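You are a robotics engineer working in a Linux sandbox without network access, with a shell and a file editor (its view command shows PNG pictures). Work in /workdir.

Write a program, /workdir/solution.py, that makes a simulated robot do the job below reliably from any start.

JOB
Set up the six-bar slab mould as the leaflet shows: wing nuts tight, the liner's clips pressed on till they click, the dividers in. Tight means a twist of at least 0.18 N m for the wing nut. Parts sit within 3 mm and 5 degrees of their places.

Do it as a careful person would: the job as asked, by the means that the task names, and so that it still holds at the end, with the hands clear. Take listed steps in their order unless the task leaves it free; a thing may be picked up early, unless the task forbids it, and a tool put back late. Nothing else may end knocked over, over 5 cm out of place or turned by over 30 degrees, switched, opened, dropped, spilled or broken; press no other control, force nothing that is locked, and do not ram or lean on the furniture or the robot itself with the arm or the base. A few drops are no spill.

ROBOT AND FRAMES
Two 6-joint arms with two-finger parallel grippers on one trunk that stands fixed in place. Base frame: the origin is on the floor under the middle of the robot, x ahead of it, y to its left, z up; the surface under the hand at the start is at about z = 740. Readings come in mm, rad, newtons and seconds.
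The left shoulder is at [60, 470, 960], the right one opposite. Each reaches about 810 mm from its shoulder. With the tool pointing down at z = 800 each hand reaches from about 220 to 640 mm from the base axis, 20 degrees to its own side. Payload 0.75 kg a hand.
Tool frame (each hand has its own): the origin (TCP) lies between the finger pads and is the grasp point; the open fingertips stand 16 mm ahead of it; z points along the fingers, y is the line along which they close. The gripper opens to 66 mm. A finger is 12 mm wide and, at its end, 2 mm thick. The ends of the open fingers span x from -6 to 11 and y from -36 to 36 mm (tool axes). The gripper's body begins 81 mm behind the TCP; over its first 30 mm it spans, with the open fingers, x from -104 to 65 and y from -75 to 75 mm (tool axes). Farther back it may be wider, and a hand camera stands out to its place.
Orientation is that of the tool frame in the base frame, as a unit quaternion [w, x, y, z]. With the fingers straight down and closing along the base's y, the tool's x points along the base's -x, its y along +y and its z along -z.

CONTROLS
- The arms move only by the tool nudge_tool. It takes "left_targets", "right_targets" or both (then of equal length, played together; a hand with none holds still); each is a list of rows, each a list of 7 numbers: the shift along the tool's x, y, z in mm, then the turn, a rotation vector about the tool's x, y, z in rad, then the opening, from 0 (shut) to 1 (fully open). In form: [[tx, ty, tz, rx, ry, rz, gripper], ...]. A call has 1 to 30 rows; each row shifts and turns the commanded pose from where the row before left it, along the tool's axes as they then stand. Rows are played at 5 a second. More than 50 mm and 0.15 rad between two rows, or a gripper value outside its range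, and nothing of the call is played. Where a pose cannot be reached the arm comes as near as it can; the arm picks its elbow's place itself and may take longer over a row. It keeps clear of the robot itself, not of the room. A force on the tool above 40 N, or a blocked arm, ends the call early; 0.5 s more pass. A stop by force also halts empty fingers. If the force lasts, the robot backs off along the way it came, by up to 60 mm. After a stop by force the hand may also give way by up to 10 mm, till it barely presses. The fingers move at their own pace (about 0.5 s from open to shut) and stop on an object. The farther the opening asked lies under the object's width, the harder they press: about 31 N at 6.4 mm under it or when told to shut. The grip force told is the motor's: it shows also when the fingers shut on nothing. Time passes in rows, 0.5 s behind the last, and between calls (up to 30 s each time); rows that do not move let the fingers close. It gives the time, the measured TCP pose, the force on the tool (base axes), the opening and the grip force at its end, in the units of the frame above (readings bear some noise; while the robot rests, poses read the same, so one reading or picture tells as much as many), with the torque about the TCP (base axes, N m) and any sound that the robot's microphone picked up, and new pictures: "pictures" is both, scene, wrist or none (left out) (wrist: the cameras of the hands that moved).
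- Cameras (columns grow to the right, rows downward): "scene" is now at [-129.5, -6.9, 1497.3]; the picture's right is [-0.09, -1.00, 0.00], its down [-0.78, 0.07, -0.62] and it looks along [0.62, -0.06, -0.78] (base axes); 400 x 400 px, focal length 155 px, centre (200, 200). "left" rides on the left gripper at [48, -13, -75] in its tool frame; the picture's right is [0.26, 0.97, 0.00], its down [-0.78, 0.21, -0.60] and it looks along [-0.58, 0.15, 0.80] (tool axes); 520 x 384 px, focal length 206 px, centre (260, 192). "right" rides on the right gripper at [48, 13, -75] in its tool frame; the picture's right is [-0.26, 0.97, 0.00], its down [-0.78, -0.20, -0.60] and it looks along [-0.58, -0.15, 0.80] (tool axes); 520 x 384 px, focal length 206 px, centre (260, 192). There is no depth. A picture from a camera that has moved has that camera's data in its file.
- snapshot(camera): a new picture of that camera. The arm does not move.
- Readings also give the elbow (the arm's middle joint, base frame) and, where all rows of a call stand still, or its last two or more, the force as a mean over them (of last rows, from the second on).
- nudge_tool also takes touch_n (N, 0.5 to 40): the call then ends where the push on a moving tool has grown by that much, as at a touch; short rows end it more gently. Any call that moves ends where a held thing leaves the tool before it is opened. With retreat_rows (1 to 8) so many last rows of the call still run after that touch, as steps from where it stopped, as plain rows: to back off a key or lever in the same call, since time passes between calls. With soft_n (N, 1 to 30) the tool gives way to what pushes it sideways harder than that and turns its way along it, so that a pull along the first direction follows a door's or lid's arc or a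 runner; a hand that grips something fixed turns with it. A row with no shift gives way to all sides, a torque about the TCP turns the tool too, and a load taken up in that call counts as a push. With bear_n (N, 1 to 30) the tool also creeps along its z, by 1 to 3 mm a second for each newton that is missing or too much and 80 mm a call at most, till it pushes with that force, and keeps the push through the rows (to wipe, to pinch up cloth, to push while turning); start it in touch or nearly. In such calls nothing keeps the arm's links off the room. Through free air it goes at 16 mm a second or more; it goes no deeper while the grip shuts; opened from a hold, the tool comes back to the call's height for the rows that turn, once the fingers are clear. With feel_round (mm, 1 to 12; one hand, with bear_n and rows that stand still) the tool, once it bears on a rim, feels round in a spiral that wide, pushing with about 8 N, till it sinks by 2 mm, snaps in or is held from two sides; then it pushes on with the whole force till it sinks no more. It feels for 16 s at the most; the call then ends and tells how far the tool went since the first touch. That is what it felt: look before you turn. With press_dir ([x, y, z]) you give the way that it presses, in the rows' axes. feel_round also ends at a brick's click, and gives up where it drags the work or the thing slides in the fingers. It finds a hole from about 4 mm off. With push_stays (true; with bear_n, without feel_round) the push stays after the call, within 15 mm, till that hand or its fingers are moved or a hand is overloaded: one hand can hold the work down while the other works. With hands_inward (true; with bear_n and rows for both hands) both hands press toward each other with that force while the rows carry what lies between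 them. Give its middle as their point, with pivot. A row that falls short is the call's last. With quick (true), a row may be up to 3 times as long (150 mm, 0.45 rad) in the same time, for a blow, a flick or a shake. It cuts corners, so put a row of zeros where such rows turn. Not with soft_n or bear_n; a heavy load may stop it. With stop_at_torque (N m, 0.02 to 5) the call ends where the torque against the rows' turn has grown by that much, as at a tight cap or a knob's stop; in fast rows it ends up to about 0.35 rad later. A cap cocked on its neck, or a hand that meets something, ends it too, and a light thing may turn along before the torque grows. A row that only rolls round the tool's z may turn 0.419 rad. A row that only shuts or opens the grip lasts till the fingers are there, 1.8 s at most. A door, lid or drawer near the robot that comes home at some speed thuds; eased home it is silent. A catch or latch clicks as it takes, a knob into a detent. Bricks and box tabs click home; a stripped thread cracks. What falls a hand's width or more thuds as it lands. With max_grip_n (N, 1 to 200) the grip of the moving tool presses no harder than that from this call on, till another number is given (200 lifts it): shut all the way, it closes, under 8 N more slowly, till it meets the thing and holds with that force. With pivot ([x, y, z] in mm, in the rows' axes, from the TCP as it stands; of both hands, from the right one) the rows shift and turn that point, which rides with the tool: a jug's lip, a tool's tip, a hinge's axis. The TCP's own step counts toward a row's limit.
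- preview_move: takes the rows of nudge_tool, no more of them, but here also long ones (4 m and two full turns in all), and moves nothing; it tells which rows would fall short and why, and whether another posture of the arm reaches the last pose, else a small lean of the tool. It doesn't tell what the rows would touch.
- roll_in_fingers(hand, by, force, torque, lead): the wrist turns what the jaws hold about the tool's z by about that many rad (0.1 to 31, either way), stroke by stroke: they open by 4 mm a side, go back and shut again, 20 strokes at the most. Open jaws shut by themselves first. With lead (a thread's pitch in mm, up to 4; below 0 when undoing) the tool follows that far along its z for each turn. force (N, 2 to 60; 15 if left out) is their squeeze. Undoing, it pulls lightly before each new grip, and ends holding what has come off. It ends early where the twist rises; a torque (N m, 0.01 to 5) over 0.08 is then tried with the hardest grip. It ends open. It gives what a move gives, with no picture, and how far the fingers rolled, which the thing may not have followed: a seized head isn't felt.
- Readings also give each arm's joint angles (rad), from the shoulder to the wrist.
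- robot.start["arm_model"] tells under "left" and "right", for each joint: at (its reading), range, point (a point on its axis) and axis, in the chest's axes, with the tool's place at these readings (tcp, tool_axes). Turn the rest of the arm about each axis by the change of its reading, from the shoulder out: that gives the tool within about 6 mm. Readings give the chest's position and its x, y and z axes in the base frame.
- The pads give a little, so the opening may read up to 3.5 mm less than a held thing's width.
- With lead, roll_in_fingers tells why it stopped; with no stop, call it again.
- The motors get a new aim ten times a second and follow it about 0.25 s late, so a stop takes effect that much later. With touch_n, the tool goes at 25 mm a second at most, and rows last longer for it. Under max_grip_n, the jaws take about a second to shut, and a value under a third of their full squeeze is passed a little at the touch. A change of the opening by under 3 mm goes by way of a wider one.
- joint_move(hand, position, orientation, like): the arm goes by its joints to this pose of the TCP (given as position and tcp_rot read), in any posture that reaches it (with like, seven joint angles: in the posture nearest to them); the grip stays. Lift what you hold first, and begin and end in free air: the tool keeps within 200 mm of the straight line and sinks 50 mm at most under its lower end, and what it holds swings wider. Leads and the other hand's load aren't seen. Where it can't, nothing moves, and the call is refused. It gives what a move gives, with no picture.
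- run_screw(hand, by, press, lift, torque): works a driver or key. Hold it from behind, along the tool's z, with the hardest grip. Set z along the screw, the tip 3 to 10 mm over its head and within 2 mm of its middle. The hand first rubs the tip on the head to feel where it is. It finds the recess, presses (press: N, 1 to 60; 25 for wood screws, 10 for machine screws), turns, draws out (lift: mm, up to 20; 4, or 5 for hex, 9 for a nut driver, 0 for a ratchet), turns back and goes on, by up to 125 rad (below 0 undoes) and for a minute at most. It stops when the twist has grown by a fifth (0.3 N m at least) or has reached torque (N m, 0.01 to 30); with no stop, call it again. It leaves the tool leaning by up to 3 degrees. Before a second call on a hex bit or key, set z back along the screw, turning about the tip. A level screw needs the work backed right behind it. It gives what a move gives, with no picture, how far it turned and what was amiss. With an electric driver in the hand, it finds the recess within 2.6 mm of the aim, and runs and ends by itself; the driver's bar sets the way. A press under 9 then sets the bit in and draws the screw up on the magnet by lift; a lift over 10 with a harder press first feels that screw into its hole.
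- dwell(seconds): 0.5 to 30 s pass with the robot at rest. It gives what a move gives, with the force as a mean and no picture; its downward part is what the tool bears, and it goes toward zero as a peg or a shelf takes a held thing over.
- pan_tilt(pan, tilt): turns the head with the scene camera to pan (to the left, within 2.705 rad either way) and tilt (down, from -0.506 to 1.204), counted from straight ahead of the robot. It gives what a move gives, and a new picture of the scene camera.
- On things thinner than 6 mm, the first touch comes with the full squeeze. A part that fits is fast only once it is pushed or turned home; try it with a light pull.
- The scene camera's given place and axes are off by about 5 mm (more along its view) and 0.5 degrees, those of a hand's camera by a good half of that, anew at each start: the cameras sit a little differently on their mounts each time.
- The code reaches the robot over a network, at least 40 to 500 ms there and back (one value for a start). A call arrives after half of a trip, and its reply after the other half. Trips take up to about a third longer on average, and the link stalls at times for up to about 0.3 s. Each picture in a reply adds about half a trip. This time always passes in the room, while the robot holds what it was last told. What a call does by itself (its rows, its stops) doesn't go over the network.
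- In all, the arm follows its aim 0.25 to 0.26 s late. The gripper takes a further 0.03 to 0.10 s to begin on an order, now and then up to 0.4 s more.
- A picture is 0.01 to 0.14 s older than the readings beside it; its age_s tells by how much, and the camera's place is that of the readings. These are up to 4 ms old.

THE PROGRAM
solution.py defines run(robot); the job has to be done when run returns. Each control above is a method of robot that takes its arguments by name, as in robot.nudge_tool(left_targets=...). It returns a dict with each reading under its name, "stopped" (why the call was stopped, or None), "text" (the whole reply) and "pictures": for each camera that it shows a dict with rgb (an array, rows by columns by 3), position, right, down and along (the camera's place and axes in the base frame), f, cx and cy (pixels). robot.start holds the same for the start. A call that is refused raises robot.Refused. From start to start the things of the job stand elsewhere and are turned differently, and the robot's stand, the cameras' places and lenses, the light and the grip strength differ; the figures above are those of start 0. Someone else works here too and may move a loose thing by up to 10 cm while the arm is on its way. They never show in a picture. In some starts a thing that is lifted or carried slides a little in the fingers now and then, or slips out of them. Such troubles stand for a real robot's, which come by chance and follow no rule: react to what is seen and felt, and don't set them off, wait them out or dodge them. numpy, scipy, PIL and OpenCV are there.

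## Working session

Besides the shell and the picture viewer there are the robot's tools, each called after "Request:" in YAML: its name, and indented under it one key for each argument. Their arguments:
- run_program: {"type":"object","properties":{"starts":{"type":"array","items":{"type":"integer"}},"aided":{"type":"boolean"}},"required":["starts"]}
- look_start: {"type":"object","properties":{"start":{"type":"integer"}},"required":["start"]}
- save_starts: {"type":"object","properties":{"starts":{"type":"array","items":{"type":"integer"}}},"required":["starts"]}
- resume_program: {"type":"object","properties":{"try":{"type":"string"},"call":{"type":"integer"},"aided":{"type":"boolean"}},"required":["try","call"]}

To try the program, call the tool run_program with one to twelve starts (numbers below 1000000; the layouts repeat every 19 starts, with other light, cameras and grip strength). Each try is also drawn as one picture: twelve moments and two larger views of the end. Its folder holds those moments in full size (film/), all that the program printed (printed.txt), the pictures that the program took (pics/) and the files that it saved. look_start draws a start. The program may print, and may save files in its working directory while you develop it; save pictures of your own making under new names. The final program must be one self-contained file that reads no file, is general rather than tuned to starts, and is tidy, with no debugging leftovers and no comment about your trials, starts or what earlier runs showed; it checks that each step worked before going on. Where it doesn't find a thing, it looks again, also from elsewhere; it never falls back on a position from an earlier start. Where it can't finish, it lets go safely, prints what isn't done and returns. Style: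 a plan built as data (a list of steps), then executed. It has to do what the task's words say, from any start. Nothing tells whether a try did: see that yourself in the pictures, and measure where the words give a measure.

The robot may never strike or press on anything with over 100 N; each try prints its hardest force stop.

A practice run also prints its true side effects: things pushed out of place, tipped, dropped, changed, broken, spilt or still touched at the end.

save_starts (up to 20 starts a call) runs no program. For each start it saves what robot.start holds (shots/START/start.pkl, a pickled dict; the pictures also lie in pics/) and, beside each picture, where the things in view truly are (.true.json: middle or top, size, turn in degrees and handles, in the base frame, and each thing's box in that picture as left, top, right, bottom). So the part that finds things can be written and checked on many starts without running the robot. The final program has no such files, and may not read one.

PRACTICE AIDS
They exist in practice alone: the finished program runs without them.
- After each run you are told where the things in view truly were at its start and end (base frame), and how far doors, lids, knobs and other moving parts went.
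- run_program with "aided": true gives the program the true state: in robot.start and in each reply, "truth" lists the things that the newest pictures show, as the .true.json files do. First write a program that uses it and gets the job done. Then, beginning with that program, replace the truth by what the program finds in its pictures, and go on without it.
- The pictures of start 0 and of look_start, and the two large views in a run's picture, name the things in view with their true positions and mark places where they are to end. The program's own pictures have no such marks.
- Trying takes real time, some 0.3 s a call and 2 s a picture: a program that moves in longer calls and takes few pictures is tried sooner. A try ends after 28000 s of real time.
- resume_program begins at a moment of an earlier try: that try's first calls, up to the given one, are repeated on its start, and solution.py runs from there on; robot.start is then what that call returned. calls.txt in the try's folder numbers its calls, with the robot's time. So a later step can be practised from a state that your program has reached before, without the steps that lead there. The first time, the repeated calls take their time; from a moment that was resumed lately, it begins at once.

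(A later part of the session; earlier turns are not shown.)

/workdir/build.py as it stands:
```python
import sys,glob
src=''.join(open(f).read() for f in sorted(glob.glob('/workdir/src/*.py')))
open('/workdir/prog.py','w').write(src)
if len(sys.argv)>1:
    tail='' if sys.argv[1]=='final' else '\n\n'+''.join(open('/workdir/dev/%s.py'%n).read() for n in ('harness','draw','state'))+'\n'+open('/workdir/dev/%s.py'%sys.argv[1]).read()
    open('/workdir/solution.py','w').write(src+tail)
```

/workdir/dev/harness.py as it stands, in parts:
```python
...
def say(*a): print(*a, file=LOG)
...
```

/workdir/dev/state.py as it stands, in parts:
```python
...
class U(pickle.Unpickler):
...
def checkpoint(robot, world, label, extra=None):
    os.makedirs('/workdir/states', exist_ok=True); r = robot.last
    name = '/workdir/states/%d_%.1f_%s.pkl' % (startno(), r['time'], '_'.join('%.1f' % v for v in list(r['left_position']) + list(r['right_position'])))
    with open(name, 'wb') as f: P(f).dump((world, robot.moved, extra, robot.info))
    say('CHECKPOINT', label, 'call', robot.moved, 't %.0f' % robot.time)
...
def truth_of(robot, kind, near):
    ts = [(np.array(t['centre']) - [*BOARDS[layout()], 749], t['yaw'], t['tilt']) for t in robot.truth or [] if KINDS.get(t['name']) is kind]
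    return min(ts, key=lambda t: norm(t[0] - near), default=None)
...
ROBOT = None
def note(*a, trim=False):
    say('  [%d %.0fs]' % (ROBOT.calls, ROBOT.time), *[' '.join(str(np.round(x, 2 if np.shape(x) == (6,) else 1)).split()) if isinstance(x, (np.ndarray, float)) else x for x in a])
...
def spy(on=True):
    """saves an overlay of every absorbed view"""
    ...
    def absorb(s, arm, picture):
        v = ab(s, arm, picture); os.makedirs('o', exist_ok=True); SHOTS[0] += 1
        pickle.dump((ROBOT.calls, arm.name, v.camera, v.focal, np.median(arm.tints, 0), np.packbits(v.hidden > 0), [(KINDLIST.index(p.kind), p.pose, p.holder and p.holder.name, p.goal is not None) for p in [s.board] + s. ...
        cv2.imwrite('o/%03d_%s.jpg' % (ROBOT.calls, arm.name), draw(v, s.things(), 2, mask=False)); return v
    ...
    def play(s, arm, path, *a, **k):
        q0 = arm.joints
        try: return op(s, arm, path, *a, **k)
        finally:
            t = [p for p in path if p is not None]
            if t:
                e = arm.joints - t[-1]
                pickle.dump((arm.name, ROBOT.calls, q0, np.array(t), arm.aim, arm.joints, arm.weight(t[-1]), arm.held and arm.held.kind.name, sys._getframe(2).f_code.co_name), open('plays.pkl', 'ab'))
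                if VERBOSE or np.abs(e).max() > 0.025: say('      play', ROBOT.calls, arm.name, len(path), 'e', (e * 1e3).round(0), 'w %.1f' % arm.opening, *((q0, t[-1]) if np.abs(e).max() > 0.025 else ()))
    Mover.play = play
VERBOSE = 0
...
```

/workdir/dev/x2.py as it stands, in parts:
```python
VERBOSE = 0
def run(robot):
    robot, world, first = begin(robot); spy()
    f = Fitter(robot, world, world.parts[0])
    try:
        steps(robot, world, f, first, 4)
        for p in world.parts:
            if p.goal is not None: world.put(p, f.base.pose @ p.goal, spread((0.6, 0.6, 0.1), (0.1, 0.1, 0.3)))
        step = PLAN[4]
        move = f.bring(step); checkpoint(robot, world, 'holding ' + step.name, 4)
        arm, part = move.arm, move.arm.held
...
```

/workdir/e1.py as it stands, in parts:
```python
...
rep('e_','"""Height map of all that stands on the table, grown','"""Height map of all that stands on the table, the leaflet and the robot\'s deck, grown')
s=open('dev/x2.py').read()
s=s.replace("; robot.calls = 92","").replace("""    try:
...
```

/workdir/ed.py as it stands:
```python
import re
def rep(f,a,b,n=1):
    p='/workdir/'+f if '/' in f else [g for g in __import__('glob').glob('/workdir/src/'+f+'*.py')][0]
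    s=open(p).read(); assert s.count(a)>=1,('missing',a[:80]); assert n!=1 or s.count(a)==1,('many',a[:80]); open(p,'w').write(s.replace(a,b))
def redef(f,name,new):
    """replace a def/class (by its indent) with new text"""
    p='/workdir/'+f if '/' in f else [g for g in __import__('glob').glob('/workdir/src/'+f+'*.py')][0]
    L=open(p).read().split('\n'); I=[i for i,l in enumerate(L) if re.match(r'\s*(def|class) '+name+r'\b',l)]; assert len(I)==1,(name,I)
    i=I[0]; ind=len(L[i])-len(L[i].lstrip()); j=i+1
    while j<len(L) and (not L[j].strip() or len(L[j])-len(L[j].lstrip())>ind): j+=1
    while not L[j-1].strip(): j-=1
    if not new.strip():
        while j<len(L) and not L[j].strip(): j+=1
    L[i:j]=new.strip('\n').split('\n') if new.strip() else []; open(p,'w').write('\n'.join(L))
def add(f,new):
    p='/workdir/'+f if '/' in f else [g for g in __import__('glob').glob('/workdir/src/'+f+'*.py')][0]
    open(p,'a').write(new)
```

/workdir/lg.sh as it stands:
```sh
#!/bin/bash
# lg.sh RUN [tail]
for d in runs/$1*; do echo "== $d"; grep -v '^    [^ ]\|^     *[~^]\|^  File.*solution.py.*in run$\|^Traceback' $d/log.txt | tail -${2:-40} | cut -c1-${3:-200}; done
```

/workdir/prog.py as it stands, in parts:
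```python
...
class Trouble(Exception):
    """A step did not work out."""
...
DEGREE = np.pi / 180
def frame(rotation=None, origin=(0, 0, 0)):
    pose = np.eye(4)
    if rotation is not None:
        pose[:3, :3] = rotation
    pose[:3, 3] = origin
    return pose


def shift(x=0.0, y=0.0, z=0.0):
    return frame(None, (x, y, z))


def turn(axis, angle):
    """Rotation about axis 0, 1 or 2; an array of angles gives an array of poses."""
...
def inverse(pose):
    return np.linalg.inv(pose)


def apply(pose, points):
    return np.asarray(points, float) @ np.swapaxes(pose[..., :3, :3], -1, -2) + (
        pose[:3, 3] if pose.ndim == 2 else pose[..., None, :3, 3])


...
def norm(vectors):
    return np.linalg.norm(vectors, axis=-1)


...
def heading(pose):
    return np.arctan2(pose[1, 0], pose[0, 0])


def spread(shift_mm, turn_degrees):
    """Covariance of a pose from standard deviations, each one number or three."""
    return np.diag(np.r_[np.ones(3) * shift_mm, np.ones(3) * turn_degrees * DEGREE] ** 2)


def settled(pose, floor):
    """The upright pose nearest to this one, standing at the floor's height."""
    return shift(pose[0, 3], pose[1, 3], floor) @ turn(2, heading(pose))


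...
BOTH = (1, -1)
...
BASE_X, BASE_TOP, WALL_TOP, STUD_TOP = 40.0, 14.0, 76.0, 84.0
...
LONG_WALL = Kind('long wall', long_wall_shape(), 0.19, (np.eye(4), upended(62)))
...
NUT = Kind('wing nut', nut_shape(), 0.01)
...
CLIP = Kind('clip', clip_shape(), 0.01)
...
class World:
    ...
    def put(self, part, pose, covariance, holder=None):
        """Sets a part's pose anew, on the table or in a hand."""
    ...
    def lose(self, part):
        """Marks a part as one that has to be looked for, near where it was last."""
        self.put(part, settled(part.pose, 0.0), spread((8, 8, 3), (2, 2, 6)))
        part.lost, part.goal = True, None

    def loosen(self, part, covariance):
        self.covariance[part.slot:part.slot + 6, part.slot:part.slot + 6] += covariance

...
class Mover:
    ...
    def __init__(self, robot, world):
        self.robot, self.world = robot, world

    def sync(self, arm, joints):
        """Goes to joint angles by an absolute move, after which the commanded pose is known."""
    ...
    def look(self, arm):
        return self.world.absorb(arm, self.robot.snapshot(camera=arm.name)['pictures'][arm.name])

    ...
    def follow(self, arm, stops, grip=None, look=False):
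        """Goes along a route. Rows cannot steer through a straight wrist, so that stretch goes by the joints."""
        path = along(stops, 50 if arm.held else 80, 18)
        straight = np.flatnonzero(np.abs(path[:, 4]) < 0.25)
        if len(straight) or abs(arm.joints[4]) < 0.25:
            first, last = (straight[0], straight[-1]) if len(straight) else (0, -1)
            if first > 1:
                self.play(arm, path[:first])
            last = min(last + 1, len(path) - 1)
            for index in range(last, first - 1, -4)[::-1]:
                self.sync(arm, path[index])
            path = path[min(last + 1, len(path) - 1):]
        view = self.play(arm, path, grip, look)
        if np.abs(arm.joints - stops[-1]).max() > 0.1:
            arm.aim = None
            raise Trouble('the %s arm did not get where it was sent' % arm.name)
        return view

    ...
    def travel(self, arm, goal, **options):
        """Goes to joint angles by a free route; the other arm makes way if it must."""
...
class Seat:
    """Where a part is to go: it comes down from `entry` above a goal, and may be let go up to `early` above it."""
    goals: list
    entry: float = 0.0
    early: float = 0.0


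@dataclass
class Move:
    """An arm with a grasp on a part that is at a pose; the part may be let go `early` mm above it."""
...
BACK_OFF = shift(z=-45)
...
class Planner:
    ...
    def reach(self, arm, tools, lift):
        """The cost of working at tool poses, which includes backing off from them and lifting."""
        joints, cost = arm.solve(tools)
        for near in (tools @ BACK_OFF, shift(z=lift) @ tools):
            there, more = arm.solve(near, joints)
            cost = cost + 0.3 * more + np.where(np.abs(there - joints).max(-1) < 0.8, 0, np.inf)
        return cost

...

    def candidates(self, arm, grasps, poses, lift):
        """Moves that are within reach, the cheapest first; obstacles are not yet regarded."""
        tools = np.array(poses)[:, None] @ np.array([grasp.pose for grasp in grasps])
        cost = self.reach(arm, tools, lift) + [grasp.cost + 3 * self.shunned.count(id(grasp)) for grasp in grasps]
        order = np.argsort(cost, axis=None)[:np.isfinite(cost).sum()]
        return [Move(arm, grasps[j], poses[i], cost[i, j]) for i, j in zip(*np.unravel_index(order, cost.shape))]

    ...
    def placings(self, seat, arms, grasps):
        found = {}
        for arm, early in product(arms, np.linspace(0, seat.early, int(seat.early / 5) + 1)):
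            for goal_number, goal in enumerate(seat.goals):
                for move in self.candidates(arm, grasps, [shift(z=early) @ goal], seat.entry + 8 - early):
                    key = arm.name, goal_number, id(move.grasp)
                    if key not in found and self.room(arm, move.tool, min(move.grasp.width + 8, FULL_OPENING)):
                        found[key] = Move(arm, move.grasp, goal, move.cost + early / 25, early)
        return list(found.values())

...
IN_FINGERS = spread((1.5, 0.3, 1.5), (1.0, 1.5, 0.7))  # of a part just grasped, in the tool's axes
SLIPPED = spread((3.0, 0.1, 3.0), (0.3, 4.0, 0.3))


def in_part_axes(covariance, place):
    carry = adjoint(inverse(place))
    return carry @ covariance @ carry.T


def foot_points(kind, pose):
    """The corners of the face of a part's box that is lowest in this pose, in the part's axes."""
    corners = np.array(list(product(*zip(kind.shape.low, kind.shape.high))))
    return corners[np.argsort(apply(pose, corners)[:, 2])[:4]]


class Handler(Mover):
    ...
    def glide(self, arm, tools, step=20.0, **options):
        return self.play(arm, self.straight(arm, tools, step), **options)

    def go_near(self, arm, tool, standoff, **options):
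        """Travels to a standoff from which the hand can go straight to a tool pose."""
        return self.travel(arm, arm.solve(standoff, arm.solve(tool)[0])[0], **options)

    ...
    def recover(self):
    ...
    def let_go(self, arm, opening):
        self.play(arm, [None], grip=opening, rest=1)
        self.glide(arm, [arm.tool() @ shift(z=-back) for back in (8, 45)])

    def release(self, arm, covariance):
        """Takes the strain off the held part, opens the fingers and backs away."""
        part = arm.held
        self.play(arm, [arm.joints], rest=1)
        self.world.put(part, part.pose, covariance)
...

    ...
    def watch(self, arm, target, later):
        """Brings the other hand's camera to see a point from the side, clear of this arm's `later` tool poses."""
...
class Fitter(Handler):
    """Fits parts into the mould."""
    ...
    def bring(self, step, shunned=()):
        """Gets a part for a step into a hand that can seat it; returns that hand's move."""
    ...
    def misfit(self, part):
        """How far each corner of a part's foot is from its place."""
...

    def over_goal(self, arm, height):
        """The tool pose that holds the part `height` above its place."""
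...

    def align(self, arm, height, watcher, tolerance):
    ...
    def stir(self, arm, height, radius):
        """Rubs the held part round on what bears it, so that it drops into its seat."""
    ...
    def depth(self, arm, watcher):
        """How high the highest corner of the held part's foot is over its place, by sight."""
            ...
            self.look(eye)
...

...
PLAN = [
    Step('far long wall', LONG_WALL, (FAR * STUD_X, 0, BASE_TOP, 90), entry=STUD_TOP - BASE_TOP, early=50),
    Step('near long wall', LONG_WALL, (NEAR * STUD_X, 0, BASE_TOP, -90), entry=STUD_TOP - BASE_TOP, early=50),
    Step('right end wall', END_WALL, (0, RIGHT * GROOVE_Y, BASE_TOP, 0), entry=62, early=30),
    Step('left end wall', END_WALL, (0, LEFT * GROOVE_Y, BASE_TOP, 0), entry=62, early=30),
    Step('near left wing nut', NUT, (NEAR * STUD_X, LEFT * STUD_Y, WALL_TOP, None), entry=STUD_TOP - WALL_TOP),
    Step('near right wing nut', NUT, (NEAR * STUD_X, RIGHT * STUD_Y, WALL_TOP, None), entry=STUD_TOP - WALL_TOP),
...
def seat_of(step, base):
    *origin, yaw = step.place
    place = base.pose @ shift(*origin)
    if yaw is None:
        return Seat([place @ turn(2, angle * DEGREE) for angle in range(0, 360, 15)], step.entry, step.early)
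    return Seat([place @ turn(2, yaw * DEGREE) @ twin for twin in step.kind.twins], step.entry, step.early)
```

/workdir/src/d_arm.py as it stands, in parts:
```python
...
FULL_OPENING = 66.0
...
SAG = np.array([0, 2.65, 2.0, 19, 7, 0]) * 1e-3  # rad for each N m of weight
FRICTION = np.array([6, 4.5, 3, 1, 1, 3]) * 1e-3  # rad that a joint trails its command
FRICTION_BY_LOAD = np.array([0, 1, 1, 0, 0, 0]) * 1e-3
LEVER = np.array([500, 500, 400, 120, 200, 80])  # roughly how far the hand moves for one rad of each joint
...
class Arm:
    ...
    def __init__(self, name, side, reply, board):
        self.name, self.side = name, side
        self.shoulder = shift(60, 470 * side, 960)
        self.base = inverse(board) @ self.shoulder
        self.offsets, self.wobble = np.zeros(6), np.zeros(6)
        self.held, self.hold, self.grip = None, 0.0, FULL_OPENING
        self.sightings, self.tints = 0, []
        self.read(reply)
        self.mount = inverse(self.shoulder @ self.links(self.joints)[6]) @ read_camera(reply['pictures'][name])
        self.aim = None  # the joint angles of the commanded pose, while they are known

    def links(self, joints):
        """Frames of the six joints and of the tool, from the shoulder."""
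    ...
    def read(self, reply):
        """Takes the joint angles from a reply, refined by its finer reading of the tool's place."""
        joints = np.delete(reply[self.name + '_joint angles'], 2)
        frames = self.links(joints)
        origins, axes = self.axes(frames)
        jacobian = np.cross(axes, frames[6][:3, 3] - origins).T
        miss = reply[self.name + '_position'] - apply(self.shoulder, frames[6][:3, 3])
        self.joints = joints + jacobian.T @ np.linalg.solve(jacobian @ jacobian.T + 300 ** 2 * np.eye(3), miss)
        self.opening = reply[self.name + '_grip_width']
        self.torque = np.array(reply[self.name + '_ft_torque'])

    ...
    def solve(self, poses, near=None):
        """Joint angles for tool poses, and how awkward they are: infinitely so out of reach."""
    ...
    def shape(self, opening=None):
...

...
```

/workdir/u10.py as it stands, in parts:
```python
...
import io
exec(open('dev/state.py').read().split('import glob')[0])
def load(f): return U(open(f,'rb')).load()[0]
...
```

```bash
cd /workdir; ./lg.sh 029 50 170
```

```text
== runs/029_start15
restored /workdir/states/15_274.6_401.0_196.5_891.7_516.5_-138.4_886.9.pkl [ 274.6  401.   196.5  891.9  516.5 -138.4  886.9]
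a0 118.00000000000001 -84.26557005342679 [ 0.51  0.56  1.46  0.31  1.37 -0.06]
  [147 279s] over tip [ 6. 2.8 30.3] x 95 F [-5. 2. -0.] Tz 0.05 e6 -4 w 20.2 nut [-33. 129. 91.] 96.0
  [148 280s] down tip [-2.9 -3. 8.5] x 96 F [ 1. -1. 1.] Tz -0.05 e6 -1 w 20.2 nut [-33. 129. 91.] 96.0
  [149 283s] fwd tip [-2.9 -1.4 9.7] x 18 F [-4. 1. -0.] Tz -0.01 e6 6 w 20.3 nut [-33. 129. 91.] 41.0
  [150 285s] fwd tip [-1.8 -2. 10.2] x 123 F [-2. 1. 0.] Tz -0.12 e6 1 w 20.3 nut [-33. 129. 91.] 342.0
  [151 288s] fwd tip [-3.2 -4.5 17.6] x 51 F [-4. 2. 10.] Tz -0.23 e6 8 w 20.5 nut [-33. 129. 91.] 272.0
  [152 291s] back tip [ 4.2 2.6 28.8] x 95 F [-3. 2. -2.] Tz 0.09 e6 -8 w 19.5 nut [-33. 129. 91.] 272.0
  [153 298s] stroke tip [ 5.4 2.6 27.5] x 95 F [ 1. -0. -1.] Tz 0.05 e6 -11 w 19.5 nut [-33. 129. 90.] 98.0
  [154 304s] stroke tip [ 4.7 2.9 27.5] x 95 F [-2. 1. -1.] Tz 0.09 e6 -9 w 19.5 nut [-33. 129. 90.] 276.0
  [155 310s] stroke tip [ 4.6 3.5 26.9] x 95 F [-2. 2. -0.] Tz 0.09 e6 -8 w 19.5 nut [-33. 129. 89.] 97.0
  [156 317s] stroke tip [ 5.4 2.1 28.4] x 95 F [ 2. -1. -1.] Tz 0.08 e6 -9 w 19.5 nut [-33. 129. 89.] 278.0
  [157 323s] stroke tip [ 4.2 2.9 26.9] x 95 F [ 1. -1. -1.] Tz 0.06 e6 -8 w 19.5 nut [-34. 129. 88.] 98.0
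  [158 330s] stroke tip [ 5.2 3.3 26.9] x 95 F [ 1. -0. -2.] Tz 0.07 e6 -8 w 19.5 nut [-34. 129. 88.] 277.0
  [159 336s] stroke tip [ 6.1 2.6 28.1] x 95 F [ 2. -1. -1.] Tz 0.07 e6 -8 w 19.5 nut [-33. 129. 87.] 98.0
  [160 342s] stroke tip [ 6.2 3.4 28.2] x 95 F [ 2. -1. 0.] Tz 0.08 e6 -8 w 19.5 nut [-34. 129. 87.] 278.0
  [161 349s] stroke tip [ 7.9 2.7 29.5] x 95 F [ 3. -2. -0.] Tz 0.05 e6 -4 w 19.5 nut [-34. 129. 86.] 98.0
  [162 355s] stroke tip [ 6.1 3.8 29.2] x 95 F [ 1. -1. -1.] Tz 0.05 e6 -8 w 19.5 nut [-33. 129. 86.] 278.0
CHECKPOINT stroke 10 call 162 t 355
  [172 366s] fwd 7 tip [-1.9 -3. 11.5] x 78 F [-2. -1. 8.] Tz -0.50 e6 26 w 22.7 nut [-34. 129. 86.] 124.0
      play 173 left 1 e [-1. -7. -6. 13. 15. 34.] w 23.7 [ 0.52  0.58  1.5   0.33  1.31 -1.41] [ 0.53  0.59  1.51  0.32  1.3  -1.87]
  [174 368s] fwd 8 tip [-2.7 -3.5 14.1] x 53 F [-2. 1. 13.] Tz -0.95 e6 36 w 23.7 nut [-33. 129. 86.] 103.0
   !! 175 nudge_tool stopped in row 4 (left hand): the held thing left the tool; the commanded pose is now the measured one
      play 175 left 12 e [   19.    17.    45.    12.   -62. -3539.] w 19.7 [ 0.52  0.58  1.5   0.34  1.32 -1.83] [0.51 0.57 1.46 0.31 1.37 2.06]
  File "solution.py", line 1584, in play
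  File "solution.py", line 888, in play
<run_path>.Trouble: the left arm was stopped: stopped in row 4 (left hand): the held thing left the tool; the commanded pose is now the measured one
```

```bash
cd /workdir
python3 - <<'E'
from ed import *
redef('d_','weight','''
    def weight(self, joints, push=0.0):
        """Torque about each joint, in N m, of gravity and of pushing down with so many newtons."""
        frames = self.links(joints)
        point = apply(self.held.place, self.held.kind.shape.centre) if self.held else (0, 0, 16)
        masses = [(1, 0.8, (42, 0, 210)), (2, 0.75, (0, 0, 195)), (6, 0.9, (-8, 0, -110)),
                  (6, (self.held.kind.mass if self.held else 0.0) - push / 9.81, point)]
        origins, axes = self.axes(frames)
        return sum((np.cross(apply(frames[link], centre) - origins, -9.81e-3 * mass * Z) * axes).sum(1)
                   * (np.arange(6) <= link) for link, mass, centre in masses)
''')
redef('d_','command','''
    def command(self, joints, before, push=0.0):
        """The command that brings the soft joints from `before` to `joints`."""
        weight = self.weight(joints, push)
        way = np.clip((joints - before) * LEVER / 0.3, -1, 1)
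        return joints - SAG * weight + way * (FRICTION + FRICTION_BY_LOAD * np.abs(weight))
''')
rep('d_',"        self.torque = np.array(reply[self.name + '_ft_torque'])","        self.twist = reply[self.name + '_ft_torque'] @ frames[6][:3, 2]")
rep('d_',"self.held, self.hold, self.grip = None, 0.0, FULL_OPENING","self.held, self.grasp, self.hold, self.grip = None, None, 0.0, FULL_OPENING")
redef('f_','play','''
    def play(self, arm, path, grip=None, push=0.0, look=False, rest=0, **options):
        """Runs through joint angles, a row for each; `grip` is the opening and `push` a downward force,
        each one number for all rows or one for each. Returns the view if it looks, else the reply."""
        if arm.aim is None:
            self.sync(arm, arm.joints)
        rows, before = [], arm.joints
        for joints, opening, force in zip(path, np.broadcast_to(arm.grip if grip is None else grip, len(path)),
                                          np.broadcast_to(push, len(path))):
            arm.grip = float(np.clip(opening, 0, FULL_OPENING))
            rows += self.rows(arm, arm.aim if joints is None else arm.command(joints, before, force), arm.grip)
            before = before if joints is None else joints
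        rows += [[0.0] * 6 + [arm.grip / FULL_OPENING]] * max(rest, int(look))
        if (norm(np.array(rows)[:, :6].reshape(-1, 2, 3)) > (49, 0.148)).any():
            options['quick'] = True
        for first in range(0, len(rows), 30):
            pictures = dict(pictures='wrist') if look and first + 30 >= len(rows) else {}
            reply = self.robot.nudge_tool(**{arm.name + '_targets': rows[first:first + 30]}, **pictures, **options)
            self.world.read(reply)
            self.clicks += 'click' in reply['text']
            if reply['stopped']:
                arm.aim = None
            if arm.held and (arm.opening < 0.5 * arm.hold or 'left the tool' in (reply['stopped'] or '')):
                part = arm.held
                self.world.lose(part)
                raise Trouble('the %s slipped out of the fingers' % part.kind.name)
            if reply['stopped'] and 'stop_at_torque' in options:
                return reply
            if reply['stopped']:
                raise Trouble('the %s arm was stopped: %s' % (arm.name, reply['stopped']))
        return self.world.absorb(arm, reply['pictures'][arm.name]) if look else reply
''')
rep('f_',"        self.robot, self.world = robot, world\n","        self.robot, self.world, self.clicks = robot, world, 0\n")
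rep('f_',"view = self.play(arm, path, grip, look)","view = self.play(arm, path, grip, look=look)")
# planner: twist
rep('h_','''    """Where a part is to go: it comes down from `entry` above a goal, and may be let go up to `early` above it."""
    goals: list
    entry: float = 0.0
    early: float = 0.0
''','''    """Where a part is to go: it comes down from `entry` above a goal, and may be let go up to `early` above it.
    The hand must be able to turn it there by `twist` either way."""
    goals: list
    entry: float
    early: float
    twist: float = 0.0
''')
redef('h_','candidates','''
    def candidates(self, arm, grasps, poses, lift, twist=0.0):
        """Moves that are within reach, the cheapest first; obstacles are not yet regarded."""
        holds = np.array([grasp.pose for grasp in grasps])
        costs = [self.reach(arm, np.array(poses)[:, None] @ turn(2, angle) @ holds, lift) for angle in {-twist, twist}]
        cost = np.max(costs, 0) + [grasp.cost + 3 * self.shunned.count(id(grasp)) for grasp in grasps]
        order = np.argsort(cost, axis=None)[:np.isfinite(cost).sum()]
        return [Move(arm, grasps[j], poses[i], cost[i, j]) for i, j in zip(*np.unravel_index(order, cost.shape))]
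''')
rep('h_',"seat.entry + 8 - early):","seat.entry + 8 - early, seat.twist):")
rep('j_',"for angle in range(0, 360, 15)], step.entry, step.early)","for angle in range(0, 360, 15)], step.entry, step.early, START_TWIST)")
rep('j_',"entry=STUD_TOP - WALL_TOP)","entry=8, early=7)",4)
redef('i_','insert','''
    def approach(self, step, move):
        """Carries the held part over its place."""
        arm, part = move.arm, move.arm.held
        part.goal = inverse(self.base.pose) @ move.pose
        self.world.loosen(part, in_part_axes(SLIPPED, part.place))
        self.go_near(arm, self.over_goal(arm, move.early), self.over_goal(arm, step.entry + 20), look=True)

    def second_eye(self, step, move):
        """Has the other hand watch the held part go in, if there is room for it."""
        lowest = self.over_goal(move.arm, move.early)
        target = apply(move.pose, foot_points(step.kind, move.pose)).mean(0) + step.entry * Z
        return self.watch(move.arm, target, [lowest, lowest @ BACK_OFF])

    def enter(self, step, move):
        """Lowers the held part into the mouth of its seat."""
        arm, watcher = move.arm, None
        self.approach(step, move)
        for attempt in range(8):
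            if attempt == (0 if step.kind is LONG_WALL else 1):
                watcher = self.second_eye(step, move)
                note('watcher', bool(watcher))
            self.align(arm, step.entry + 4, watcher, 1.2)
            self.glide(arm, [self.over_goal(arm, step.entry - 6)], step=3, rest=1)
            if self.depth(arm, watcher) < step.entry - 3:
                return
            self.stir(arm, step.entry - 6, 2.0)
            if self.depth(arm, watcher) < step.entry - 3:
                return
        raise Trouble('the %s does not go in' % step.name)

    def leave(self, arm):
        """Lets the held part go in its place, and looks at it there."""
        part = arm.held
        self.release(arm, spread((1, 1, 2), 1))
        part.place = self.base.pose @ part.goal
        self.look(arm)
        note('end', self.misfit(part)[[0, 3]], part.misses)
        self.world.put(part, self.base.pose @ part.goal, spread((0.6, 0.6, 0.1), (0.1, 0.1, 0.3)))

    def insert(self, step, move):
        self.enter(step, move)
        self.glide(move.arm, [self.over_goal(move.arm, move.early - 1)], step=8, rest=1)
        note('down', self.misfit(move.arm.held)[[0, 3]])
        self.leave(move.arm)

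    def snap_on(self, step, move):
        """Presses a clip down, harder each time, till it clicks."""
        arm, clicks = move.arm, self.clicks
        self.enter(step, move)
        for force in (0, 8, 16, 24):
            self.glide(arm, [self.over_goal(arm, 0)], step=4, push=force, rest=2)
            note('press', force, self.misfit(arm.held)[[0, 3]], self.clicks - clicks, np.array(ROBOT.last[arm.name + '_force']), truth_of(ROBOT, CLIP, arm.held.middle))
            if self.clicks > clicks:
                break
        self.leave(arm)

    def catch_thread(self, step, move):
        """Turns the held nut on the tip of its stud, till a light pull shows that the thread has caught."""
        arm, part, watcher = move.arm, move.arm.held, None
        self.approach(step, move)
        first, last = (part.goal @ turn(2, s * START_TWIST) for s in BOTH)
        for attempt in range(6):
            if attempt == 1:
                watcher = self.second_eye(step, move)
            part.goal = first
            self.align(arm, step.entry + 3, watcher, 0.9)
            self.glide(arm, [self.over_goal(arm, step.entry - 1)], step=2, rest=1)
            part.goal = last
            self.glide(arm, [self.over_goal(arm, step.entry - 1)], push=6, rest=1)
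            pressed = part.middle[2]
            self.glide(arm, [self.over_goal(arm, step.entry + 6)], step=2, rest=1)
            note('pull', part.middle[2] - pressed, pressed)
            if part.middle[2] - pressed < 4:
                self.glide(arm, [self.over_goal(arm, step.entry - 1)], step=4)
                return
            self.world.loosen(part, in_part_axes(SLIPPED, part.place))
        raise Trouble('the thread of the %s does not catch' % step.name)

    def fork(self, arm, nut, lean, height, back=0.0):
        """The posture with the open fingers to both sides of the hub of a nut that is `height` above its seat."""
        seat = apply(self.base.pose @ nut.goal, (0, 0, 0))
        away = seat - arm.base[:3, 3]
        tips, wings = max(height + 2, 2 + 13.7 * np.sin(lean)), height + 11
        tool = (frame(None, seat + wings * Z) @ turn(2, np.arctan2(away[1], away[0])) @ turn(1, np.pi - lean)
                @ shift(z=(wings - tips) / np.cos(lean) - 16 - back))
        return arm.solve(tool)

    def run_down(self, arm, nut, wings):
        """Turns a nut by half turns, with the fingers as a fork round its hub, till the twist rises."""
        leans = np.arange(0, 36, 2) * DEGREE
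        lean = min(leans, key=lambda lean: self.fork(arm, nut, lean, 7)[1] + (lean / (14 * DEGREE)) ** 2)
        raised = self.fork(arm, nut, lean, 7, FORK_LIFT)[0]
        rolls = np.arange(22, 202) * DEGREE - 45 * DEGREE
        begin = min(rolls + 45 * DEGREE - 15 * DEGREE, key=lambda roll: abs(np.sin(heading(arm.tool(np.r_[raised[:5], arm.side * roll])) - wings)))
        note('fork', lean / DEGREE, begin / DEGREE, raised)

        def rolled(joints, angles):
            return [np.r_[joints[:5], arm.side * (begin - angle * DEGREE)] for angle in angles]
        self.travel(arm, rolled(raised, [0])[0], grip=FORK_GAP, look=True)
        for stroke in range(20):
            height = max(7 - stroke / 2, 0)
            low, middle, high = (self.fork(arm, nut, lean, height, back)[0] for back in (0, FORK_LIFT / 2, FORK_LIFT))
            down = rolled(middle, [0]) + rolled(low, [0, 0])
            forth = rolled(low, np.linspace(0, 225, 10)[1:] if stroke < 9 else np.r_[20, np.arange(36, 226, 9)])
            back = rolled(low, (200, 180)) + rolled(middle, [180]) + rolled(high, np.linspace(180, 0, 9))
            reply = self.play(arm, down + forth + back, stop_at_torque=0.35)
            note('stroke', stroke, arm.twist, reply['stopped'], truth_of(ROBOT, NUT, nut.middle))
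            if reply['stopped']:
                return
            if stroke % 3 == 0:
                self.look(arm)
        raise Trouble('the wing nut does not get tight')

    def screw_on(self, step, move):
        arm, nut = move.arm, move.arm.held
        self.catch_thread(step, move)
        wings = heading(nut.pose) + 15 * DEGREE
        self.release(arm, spread(1, (1, 1, 10)))
        nut.place = shift(z=7) @ settled(self.base.pose @ nut.goal, WALL_TOP) @ turn(2, wings - heading(self.base.pose @ nut.goal))
        nut.lost = True
        self.run_down(arm, nut, wings)
        nut.lost = False
        self.let_go(arm, FORK_GAP + 10)
        self.look(arm)
        note('tight', truth_of(ROBOT, NUT, nut.middle))
        self.world.put(nut, self.base.pose @ nut.goal, spread(0.5, (0.5, 0.5, 40)))
''')
rep('i_',"def in_part_axes","START_TWIST = 20 * DEGREE\nFORK_GAP, FORK_LIFT = 20.0, 24.0\n\n\ndef in_part_axes")
rep('i_',"4.0, 0.3))\n\n\nSTART","4.0, 0.3))\nSTART")
rep('i_','''        rolls = np.arange(22, 202) * DEGREE - 45 * DEGREE
        begin = min(rolls + 45 * DEGREE - 15 * DEGREE, key=lambda roll: abs(np.sin(heading(arm.tool(np.r_[raised[:5], arm.side * roll])) - wings)))
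''','''        begin = min(np.arange(58, 169) * DEGREE,
                    key=lambda roll: abs(np.sin(heading(arm.tool(np.r_[raised[:5], arm.side * roll])) - wings)))
''')
redef('dev/state.py','steps','''
def steps(robot, world, f, numbers):
    for i in numbers:
        step = PLAN[i]; say('STEP', step.name)
        for attempt in range(3):
            try:
                move = f.bring(step); checkpoint(robot, world, 'holding ' + step.name, i)
                {NUT: f.screw_on, CLIP: f.snap_on}.get(step.kind, f.insert)(step, move); checkpoint(robot, world, 'done ' + step.name, i + 1); break
            except Trouble as t:
                say('TROUBLE', t)
                if 'slipped' not in str(t): raise
                f.recover()
''')
open('dev/x2.py','w').write('''VERBOSE = 0
def run(robot):
    robot, world, first = begin(robot); spy()
    f = Fitter(robot, world, world.parts[0])
    try:
        for p in world.parts:
            if p.goal is not None and not p.holder: world.put(p, f.base.pose @ p.goal, spread((0.6, 0.6, 0.1), (0.1, 0.1, 0.3)))
        steps(robot, world, f, [i for i in [0, 1, 2, 3, 7, 8, 9, 10, 11, 12, 13, 14, 15] if i >= first])
    except Exception: say(traceback.format_exc()); print('failed')
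''')
E
python3 build.py x2
```

```text
(no output)
```

```bash
cd /workdir; python3 - <<'E'
from ed import *
redef('i_','run_down','''
    def run_down(self, arm, nut, wings):
        """Turns a nut by half turns, with the fingers as a fork round its hub, till the twist rises."""
        def rolled(joints, rolls):
            return [np.r_[joints[:5], arm.side * roll * DEGREE] for roll in rolls]
        leans = np.arange(0, 36, 2) * DEGREE
        lean = min(leans, key=lambda lean: self.fork(arm, nut, lean, 7)[1] + (lean / (14 * DEGREE)) ** 2)
        high = self.fork(arm, nut, lean, 7, FORK_LIFT)[0]
        begin = min(range(-20, 160, 3), key=lambda roll: abs(np.sin(heading(arm.tool(rolled(high, [roll])[0])) - wings)))
        note('fork', lean / DEGREE, begin, high)
        self.travel(arm, rolled(high, [begin])[0], grip=FORK_GAP, look=True)
        for stroke in range(20):
            height = max(7 - stroke / 2, 0)
            low, middle, high = (self.fork(arm, nut, lean, height, back)[0] for back in (0, FORK_LIFT / 2, FORK_LIFT))
            down = rolled(middle, [begin]) + rolled(low, [begin, begin])
            forth = rolled(low, np.linspace(begin, -113, (begin + 113) // (23 if stroke < 9 else 12) + 2)[1:])
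            back = rolled(low, (-90, -68)) + rolled(middle, [-68]) + rolled(high, np.linspace(-68, 112, 9))
            reply, begin = self.play(arm, down + forth + back, stop_at_torque=0.35), 112
            note('stroke', stroke, arm.twist, reply['stopped'], truth_of(ROBOT, NUT, nut.middle))
            if reply['stopped']:
                return
            if stroke % 3 == 0:
                self.look(arm)
        raise Trouble('the wing nut does not get tight')
''')
E
python3 build.py x2
```

```text
(no output)
```

Request:
resume_program:
  try: "024_start15"
  call: 110
  aided: true

```text
start 15: the program ran to its end; ended at 403 s after 55 calls; force stops 0; side effects: none; picture: runs/030_start15/film.png
truly, at the start (base frame, mm): long wall middle [432.0, 265.0, 780.0], turned 0.0 degrees; end wall middle [502.0, 380.0, 780.0], turned 0.0 degrees; long wall middle [432.0, 320.0, 780.0], turned 0.0 degrees; end wall middle [502.0, 440.0, 780.0], turned 0.0 degrees; small liner middle [525.0, -317.0, 780.0], turned 147.0 degrees; long divider middle [397.0, -230.0, 780.0], turned -90.0 degrees; short divider middle [352.0, -230.0, 780.0], turned -90.0 degrees; short divider middle [307.0, -230.0, 780.0], turned -90.0 degrees; wing nut middle [575.0, 519.0, 749.0], turned 54.0 degrees; wing nut middle [449.0, 567.0, 749.0], turned -176.0 degrees; wing nut middle [326.0, 185.0, 758.0], turned 115.0 degrees; liner clip middle [380.0, 460.0, 763.0], turned -104.0 degrees; liner clip middle [554.0, -136.0, 763.0], turned 142.0 degrees; liner clip middle [317.0, 35.0, 763.0], turned 90.0 degrees; liner clip middle [496.0, -150.0, 763.0], turned -21.0 degrees; slab mould board middle [432.0, 70.0, 755.0], turned -90.0 degrees
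truly, at the end (base frame, mm): long wall middle [397.0, 71.0, 794.0], turned -90.0 degrees; end wall middle [526.0, 284.0, 755.0], turned -20.0 degrees; long wall middle [546.0, 70.0, 794.0], turned 89.0 degrees; end wall middle [471.0, -30.0, 794.0], turned 180.0 degrees; small liner middle [525.0, -317.0, 780.0], turned 147.0 degrees; long divider middle [397.0, -230.0, 780.0], turned -90.0 degrees; short divider middle [352.0, -230.0, 780.0], turned -90.0 degrees; short divider middle [307.0, -230.0, 780.0], turned -90.0 degrees; wing nut middle [267.0, 173.0, 749.0], turned 143.0 degrees; wing nut middle [545.0, -59.0, 840.0], turned -48.0 degrees; wing nut middle [449.0, 567.0, 749.0], turned -176.0 degrees; liner clip middle [380.0, 460.0, 763.0], turned -104.0 degrees; liner clip middle [554.0, -136.0, 763.0], turned 142.0 degrees; liner clip middle [317.0, 35.0, 763.0], turned 90.0 degrees; liner clip middle [496.0, -150.0, 763.0], turned -21.0 degrees; mould base middle [472.0, 70.0, 791.0], turned -90.0 degrees
failed
```

```bash
cd /workdir; ./lg.sh 030 120 170 | grep -v 'take miss\|width\| in \['
```

```text
== runs/030_start15
restored /workdir/states/15_224.0_480.4_168.7_862.8_516.6_-138.7_886.8.pkl [ 224.2  480.4  169.1  863.2  516.7 -138.7  886.7]
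STEP far right wing nut
CHECKPOINT holding far right wing nut call 115 t 234
  [117 241s] align [ 0.1 -1.1 1. ] [0.1 1.2 1.3]
  [118 242s] align [ 1.4 -0.3 1.1] [1.4 0.4 1.2]
  [119 244s] align [ 0.4 -1. 0.9] [0.5 1.1 0.9]
  [122 250s] pull 1.8 90.4
  [126 255s] fork 0.0 1 [ 0.85 1.22 0.2 -0.06 1.73 0.05]
      play 127 left 9 e [ -0. -21.  87.   1. -51.  -0.] w 20.2 [ 0.74  0.87  0.98  0.44  0.66 -0.68] [ 0.85  1.22  0.2  -0.06  1.73  0.02]
      play 128 left 20 e [ -1. -38.  53.  -4. -24. -12.] w 20.2 [ 0.85  1.2   0.28 -0.06  1.67  0.02] [ 0.85  1.22  0.2  -0.06  1.72  1.95]
  [128 263s] stroke 0 0.0 None (array([ 113., -129.,   91.]), -48.0, 0)
      play 130 left 25 e [  1. -45.  92.  -2. -47.  -2.] w 20.2 [ 0.85  1.18  0.25 -0.06  1.7   1.94] [ 0.85  1.22  0.19 -0.06  1.72  1.95]
  [130 270s] stroke 1 0.1 None (array([ 113., -129.,   91.]), -48.0, 0)
      play 131 left 25 e [  1. -43.  67.  -4. -35. -11.] w 20.2 [ 0.85  1.18  0.29 -0.06  1.68  1.95] [ 0.85  1.22  0.19 -0.06  1.72  1.95]
  [131 276s] stroke 2 0.0 None (array([ 113., -129.,   91.]), -48.0, 0)
      play 132 left 25 e [  1. -44.  81.  -2. -41.  -9.] w 20.2 [ 0.85  1.18  0.26 -0.06  1.69  1.94] [ 0.85  1.22  0.19 -0.06  1.72  1.95]
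  [132 282s] stroke 3 0.1 None (array([ 113., -129.,   91.]), -48.0, 0)
      play 134 left 25 e [  1. -34.  89.  -2. -50.  -9.] w 20.2 [ 0.85  1.18  0.28 -0.06  1.68  1.95] [ 0.85  1.22  0.19 -0.06  1.72  1.95]
  [134 288s] stroke 4 0.0 None (array([-106.,  115.,    9.]), 115.0, 0)
      play 135 left 25 e [  0. -36.  92.  -2. -53.  -9.] w 20.2 [ 0.85  1.19  0.28 -0.06  1.67  1.95] [ 0.85  1.23  0.19 -0.06  1.72  1.95]
  [135 295s] stroke 5 0.0 None (array([-106.,  115.,    9.]), 115.0, 0)
      play 136 left 25 e [  0. -40.  78.  -2. -40.  -9.] w 20.2 [ 0.85  1.19  0.29 -0.06  1.67  1.95] [ 0.85  1.23  0.19 -0.06  1.72  1.95]
  [136 301s] stroke 6 0.1 None (array([-106.,  115.,    9.]), 115.0, 0)
      play 138 left 25 e [  0. -34.  87.  -5. -51.  -4.] w 20.2 [ 0.85  1.19  0.27 -0.06  1.68  1.95] [ 0.85  1.23  0.19 -0.06  1.72  1.95]
  [138 308s] stroke 7 0.0 None (array([-106.,  115.,    9.]), 115.0, 0)
   !! 139 nudge_tool left hand out of reach, approached as far as the arm can: row 3 (row 3: joint 2 at its end (1 is at the shoulder); short by 6.0 mm and 0.0 rad)
      play 139 left 25 e [ -0.   7.  48.  -3. -58.   2.] w 20.2 [ 0.85  1.19  0.28 -0.06  1.67  1.95] [ 0.85  1.23  0.19 -0.06  1.72  1.95]
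  [139 310s] stroke 8 -0.1 None (array([-106.,  115.,    9.]), 115.0, 0)
      play 141 left 34 e [  0.   2. 104.  -3. -93. -12.] w 20.2 [ 0.85  1.23  0.24 -0.06  1.66  1.96] [ 0.85  1.23  0.19 -0.06  1.72  1.95]
  [141 318s] stroke 9 0.0 None (array([-106.,  115.,    9.]), 115.0, 0)
      play 144 left 34 e [ -0. -13.  92.  -2. -84.  -7.] w 20.2 [ 0.85  1.23  0.3  -0.06  1.63  1.94] [ 0.85  1.23  0.19 -0.06  1.72  1.95]
  [144 327s] stroke 10 0.1 None (array([-165.,  103.,    0.]), 143.0, 0)
      play 146 left 34 e [ -0.  -1. 111.  -6. -96. -11.] w 20.2 [ 0.85  1.21  0.29 -0.06  1.64  1.95] [ 0.85  1.23  0.19 -0.06  1.72  1.95]
  [146 335s] stroke 11 0.1 None (array([-165.,  103.,    0.]), 143.0, 0)
      play 148 left 34 e [  0.   7.  94.  -6. -91.  -5.] w 20.2 [ 0.85  1.23  0.31 -0.06  1.62  1.94] [ 0.85  1.23  0.19 -0.06  1.72  1.95]
  [148 343s] stroke 12 0.1 None (array([-165.,  103.,    0.]), 143.0, 0)
      play 151 left 34 e [  1.  -1.  95.  -9. -85.  -7.] w 20.2 [ 0.85  1.24  0.29 -0.06  1.63  1.95] [ 0.85  1.23  0.19 -0.06  1.72  1.95]
  [151 352s] stroke 13 0.0 None (array([-165.,  103.,    0.]), 143.0, 0)
      play 153 left 34 e [   1.   -5.  118.   -8. -101.   -9.] w 20.2 [ 0.85  1.23  0.29 -0.07  1.63  1.95] [ 0.85  1.23  0.19 -0.06  1.72  1.95]
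  [153 361s] stroke 14 0.1 None (array([-165.,  103.,    0.]), 143.0, 0)
      play 155 left 34 e [  1.   0. 106.  -8. -92.  -7.] w 20.2 [ 0.85  1.23  0.31 -0.07  1.62  1.95] [ 0.85  1.23  0.19 -0.06  1.72  1.95]
  [155 369s] stroke 15 0.1 None (array([-165.,  103.,    0.]), 143.0, 0)
      play 158 left 34 e [  1.   5.  86.  -7. -82. -11.] w 20.2 [ 0.85  1.23  0.3  -0.07  1.63  1.95] [ 0.85  1.23  0.19 -0.06  1.72  1.95]
  [158 378s] stroke 16 0.1 None (array([-165.,  103.,    0.]), 143.0, 0)
      play 160 left 34 e [  1.   9.  78. -10. -78.  -7.] w 20.2 [ 0.85  1.24  0.28 -0.07  1.64  1.94] [ 0.85  1.23  0.19 -0.06  1.72  1.95]
  [160 386s] stroke 17 0.1 None (array([-165.,  103.,    0.]), 143.0, 0)
      play 162 left 34 e [   1.   -4.  118.  -10. -105.   -7.] w 20.2 [ 0.85  1.24  0.27 -0.07  1.64  1.95] [ 0.85  1.23  0.19 -0.06  1.72  1.95]
  [162 394s] stroke 18 0.1 None (array([-165.,  103.,    0.]), 143.0, 0)
      play 165 left 34 e [  1.   7.  49. -11. -64.  -7.] w 20.2 [ 0.85  1.23  0.31 -0.07  1.61  1.95] [ 0.85  1.23  0.19 -0.06  1.72  1.95]
  [165 403s] stroke 19 0.0 None (array([-165.,  103.,    0.]), 143.0, 0)
TROUBLE the wing nut does not get tight
  File "solution.py", line 1720, in steps
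  File "solution.py", line 1561, in screw_on
  File "solution.py", line 1552, in run_down
<run_path>.Trouble: the wing nut does not get tight
```

```bash
cd /workdir; python3 - <<'E'
from ed import *
rep('i_',"    def run_down(self, arm, nut, wings):","    def run_down(self, nut, wings):")
rep('i_','''        leans = np.arange(0, 36, 2) * DEGREE
        lean = min(leans, key=lambda lean: self.fork(arm, nut, lean, 7)[1] + (lean / (14 * DEGREE)) ** 2)
''','''        arm, lean = min(product(self.world.arms, np.arange(0, 40, 2) * DEGREE),
                        key=lambda choice: self.fork(choice[0], nut, choice[1], 3)[1] + (choice[1] / (14 * DEGREE)) ** 2)
''')
rep('i_','''            if reply['stopped']:
                return
''','''            if reply['stopped']:
                return arm
''')
rep('i_',"        self.run_down(arm, nut, wings)","        arm = self.run_down(nut, wings)")
rep('dev/state.py',"*((q0, t[-1]) if np.abs(e).max() > 0.025 else ())","*((t[-1],) if np.abs(e).max() > 0.06 else ())")
rep('dev/state.py',"if VERBOSE or np.abs(e).max() > 0.025:","if VERBOSE or np.abs(e).max() > 0.04:")
E
python3 build.py x2
```

```text
(no output)
```

Request:
run_program:
  starts: [2,14]
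  aided: true

```text
start 2: the program ran to its end; ended at 442 s after 176 calls; force stops 0; side effects: none; picture: runs/031_start2/film.png
truly, at the start (base frame, mm): long wall middle [482.0, 215.0, 780.0], turned 0.0 degrees; end wall middle [552.0, 330.0, 780.0], turned 0.0 degrees; long wall middle [539.0, 500.0, 771.0], turned 165.0 degrees; end wall middle [552.0, 390.0, 780.0], turned 0.0 degrees; small liner middle [578.0, -376.0, 780.0], turned 119.0 degrees; long divider middle [447.0, -280.0, 780.0], turned -90.0 degrees; short divider middle [402.0, -280.0, 780.0], turned -90.0 degrees; short divider middle [357.0, -280.0, 780.0], turned -90.0 degrees; wing nut middle [356.0, 63.0, 758.0], turned 91.0 degrees; wing nut middle [304.0, 227.0, 749.0], turned -3.0 degrees; wing nut middle [631.0, 265.0, 758.0], turned 90.0 degrees; wing nut middle [357.0, 487.0, 749.0], turned -127.0 degrees; liner clip middle [352.0, 367.0, 763.0], turned 148.0 degrees; liner clip middle [303.0, -133.0, 754.0], turned -62.0 degrees; liner clip middle [596.0, -177.0, 763.0], turned -36.0 degrees; liner clip middle [295.0, -221.0, 754.0], turned 85.0 degrees
truly, at the end (base frame, mm): long wall middle [449.0, 32.0, 801.0], turned -89.0 degrees; end wall middle [520.0, 135.0, 801.0], turned 1.0 degrees; long wall middle [596.0, 35.0, 797.0], turned 92.0 degrees; end wall middle [525.0, -68.0, 797.0], turned 1.0 degrees; small liner middle [579.0, -376.0, 780.0], turned 119.0 degrees; long divider middle [448.0, -280.0, 780.0], turned -90.0 degrees; short divider middle [403.0, -280.0, 780.0], turned -90.0 degrees; short divider middle [358.0, -280.0, 780.0], turned -90.0 degrees; wing nut middle [600.0, -93.0, 835.0], turned -1.0 degrees; wing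 nut middle [304.0, 227.0, 749.0], turned -3.0 degrees; liner clip middle [352.0, 367.0, 763.0], turned 148.0 degrees; liner clip middle [303.0, -133.0, 754.0], turned -62.0 degrees; liner clip middle [596.0, -177.0, 763.0], turned -35.0 degrees; liner clip middle [295.0, -221.0, 754.0], turned 85.0 degrees; mould base middle [521.0, 34.0, 796.0], turned -89.0 degrees; slab mould board middle [482.0, 20.0, 755.0], turned -90.0 degrees
failed

start 14: the program ran to its end; ended at 172 s after 78 calls; force stops 0; side effects: none; picture: runs/031_start14/film.png
truly, at the start (base frame, mm): long wall middle [482.0, 165.0, 780.0], turned 0.0 degrees; end wall middle [552.0, 280.0, 780.0], turned 0.0 degrees; long wall middle [482.0, 220.0, 780.0], turned 0.0 degrees; end wall middle [552.0, 340.0, 780.0], turned 0.0 degrees; small liner middle [583.0, -362.0, 780.0], turned 146.0 degrees; long divider middle [447.0, -330.0, 780.0], turned -90.0 degrees; short divider middle [402.0, -330.0, 780.0], turned -90.0 degrees; short divider middle [357.0, -330.0, 780.0], turned -90.0 degrees; wing nut middle [361.0, 303.0, 758.0], turned 169.0 degrees; wing nut middle [393.0, 55.0, 758.0], turned -165.0 degrees; wing nut middle [481.0, 390.0, 758.0], turned 17.0 degrees; liner clip middle [320.0, 66.0, 759.0], turned 104.0 degrees; liner clip middle [299.0, -151.0, 754.0], turned -154.0 degrees; liner clip middle [363.0, -205.0, 763.0], turned 92.0 degrees; liner clip middle [366.0, -63.0, 763.0], turned -151.0 degrees; slab mould board middle [482.0, -30.0, 755.0], turned -90.0 degrees
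truly, at the end (base frame, mm): long wall middle [448.0, -29.0, 794.0], turned -90.0 degrees; end wall middle [552.0, 280.0, 780.0], turned 0.0 degrees; long wall middle [597.0, -30.0, 794.0], turned 90.0 degrees; end wall middle [552.0, 340.0, 780.0], turned 0.0 degrees; small liner middle [579.0, -371.0, 780.0], turned 149.0 degrees; long divider middle [447.0, -330.0, 780.0], turned -90.0 degrees; wing nut middle [393.0, 55.0, 758.0], turned -165.0 degrees; liner clip middle [320.0, 66.0, 759.0], turned 104.0 degrees; liner clip middle [299.0, -151.0, 754.0], turned -154.0 degrees; liner clip middle [366.0, -63.0, 763.0], turned -151.0 degrees; slab mould board middle [482.0, -30.0, 755.0], turned -90.0 degrees; mould base middle [522.0, -30.0, 791.0], turned -90.0 degrees; leaflet middle [782.0, -17.0, 873.0], turned -82.0 degrees
failed
```

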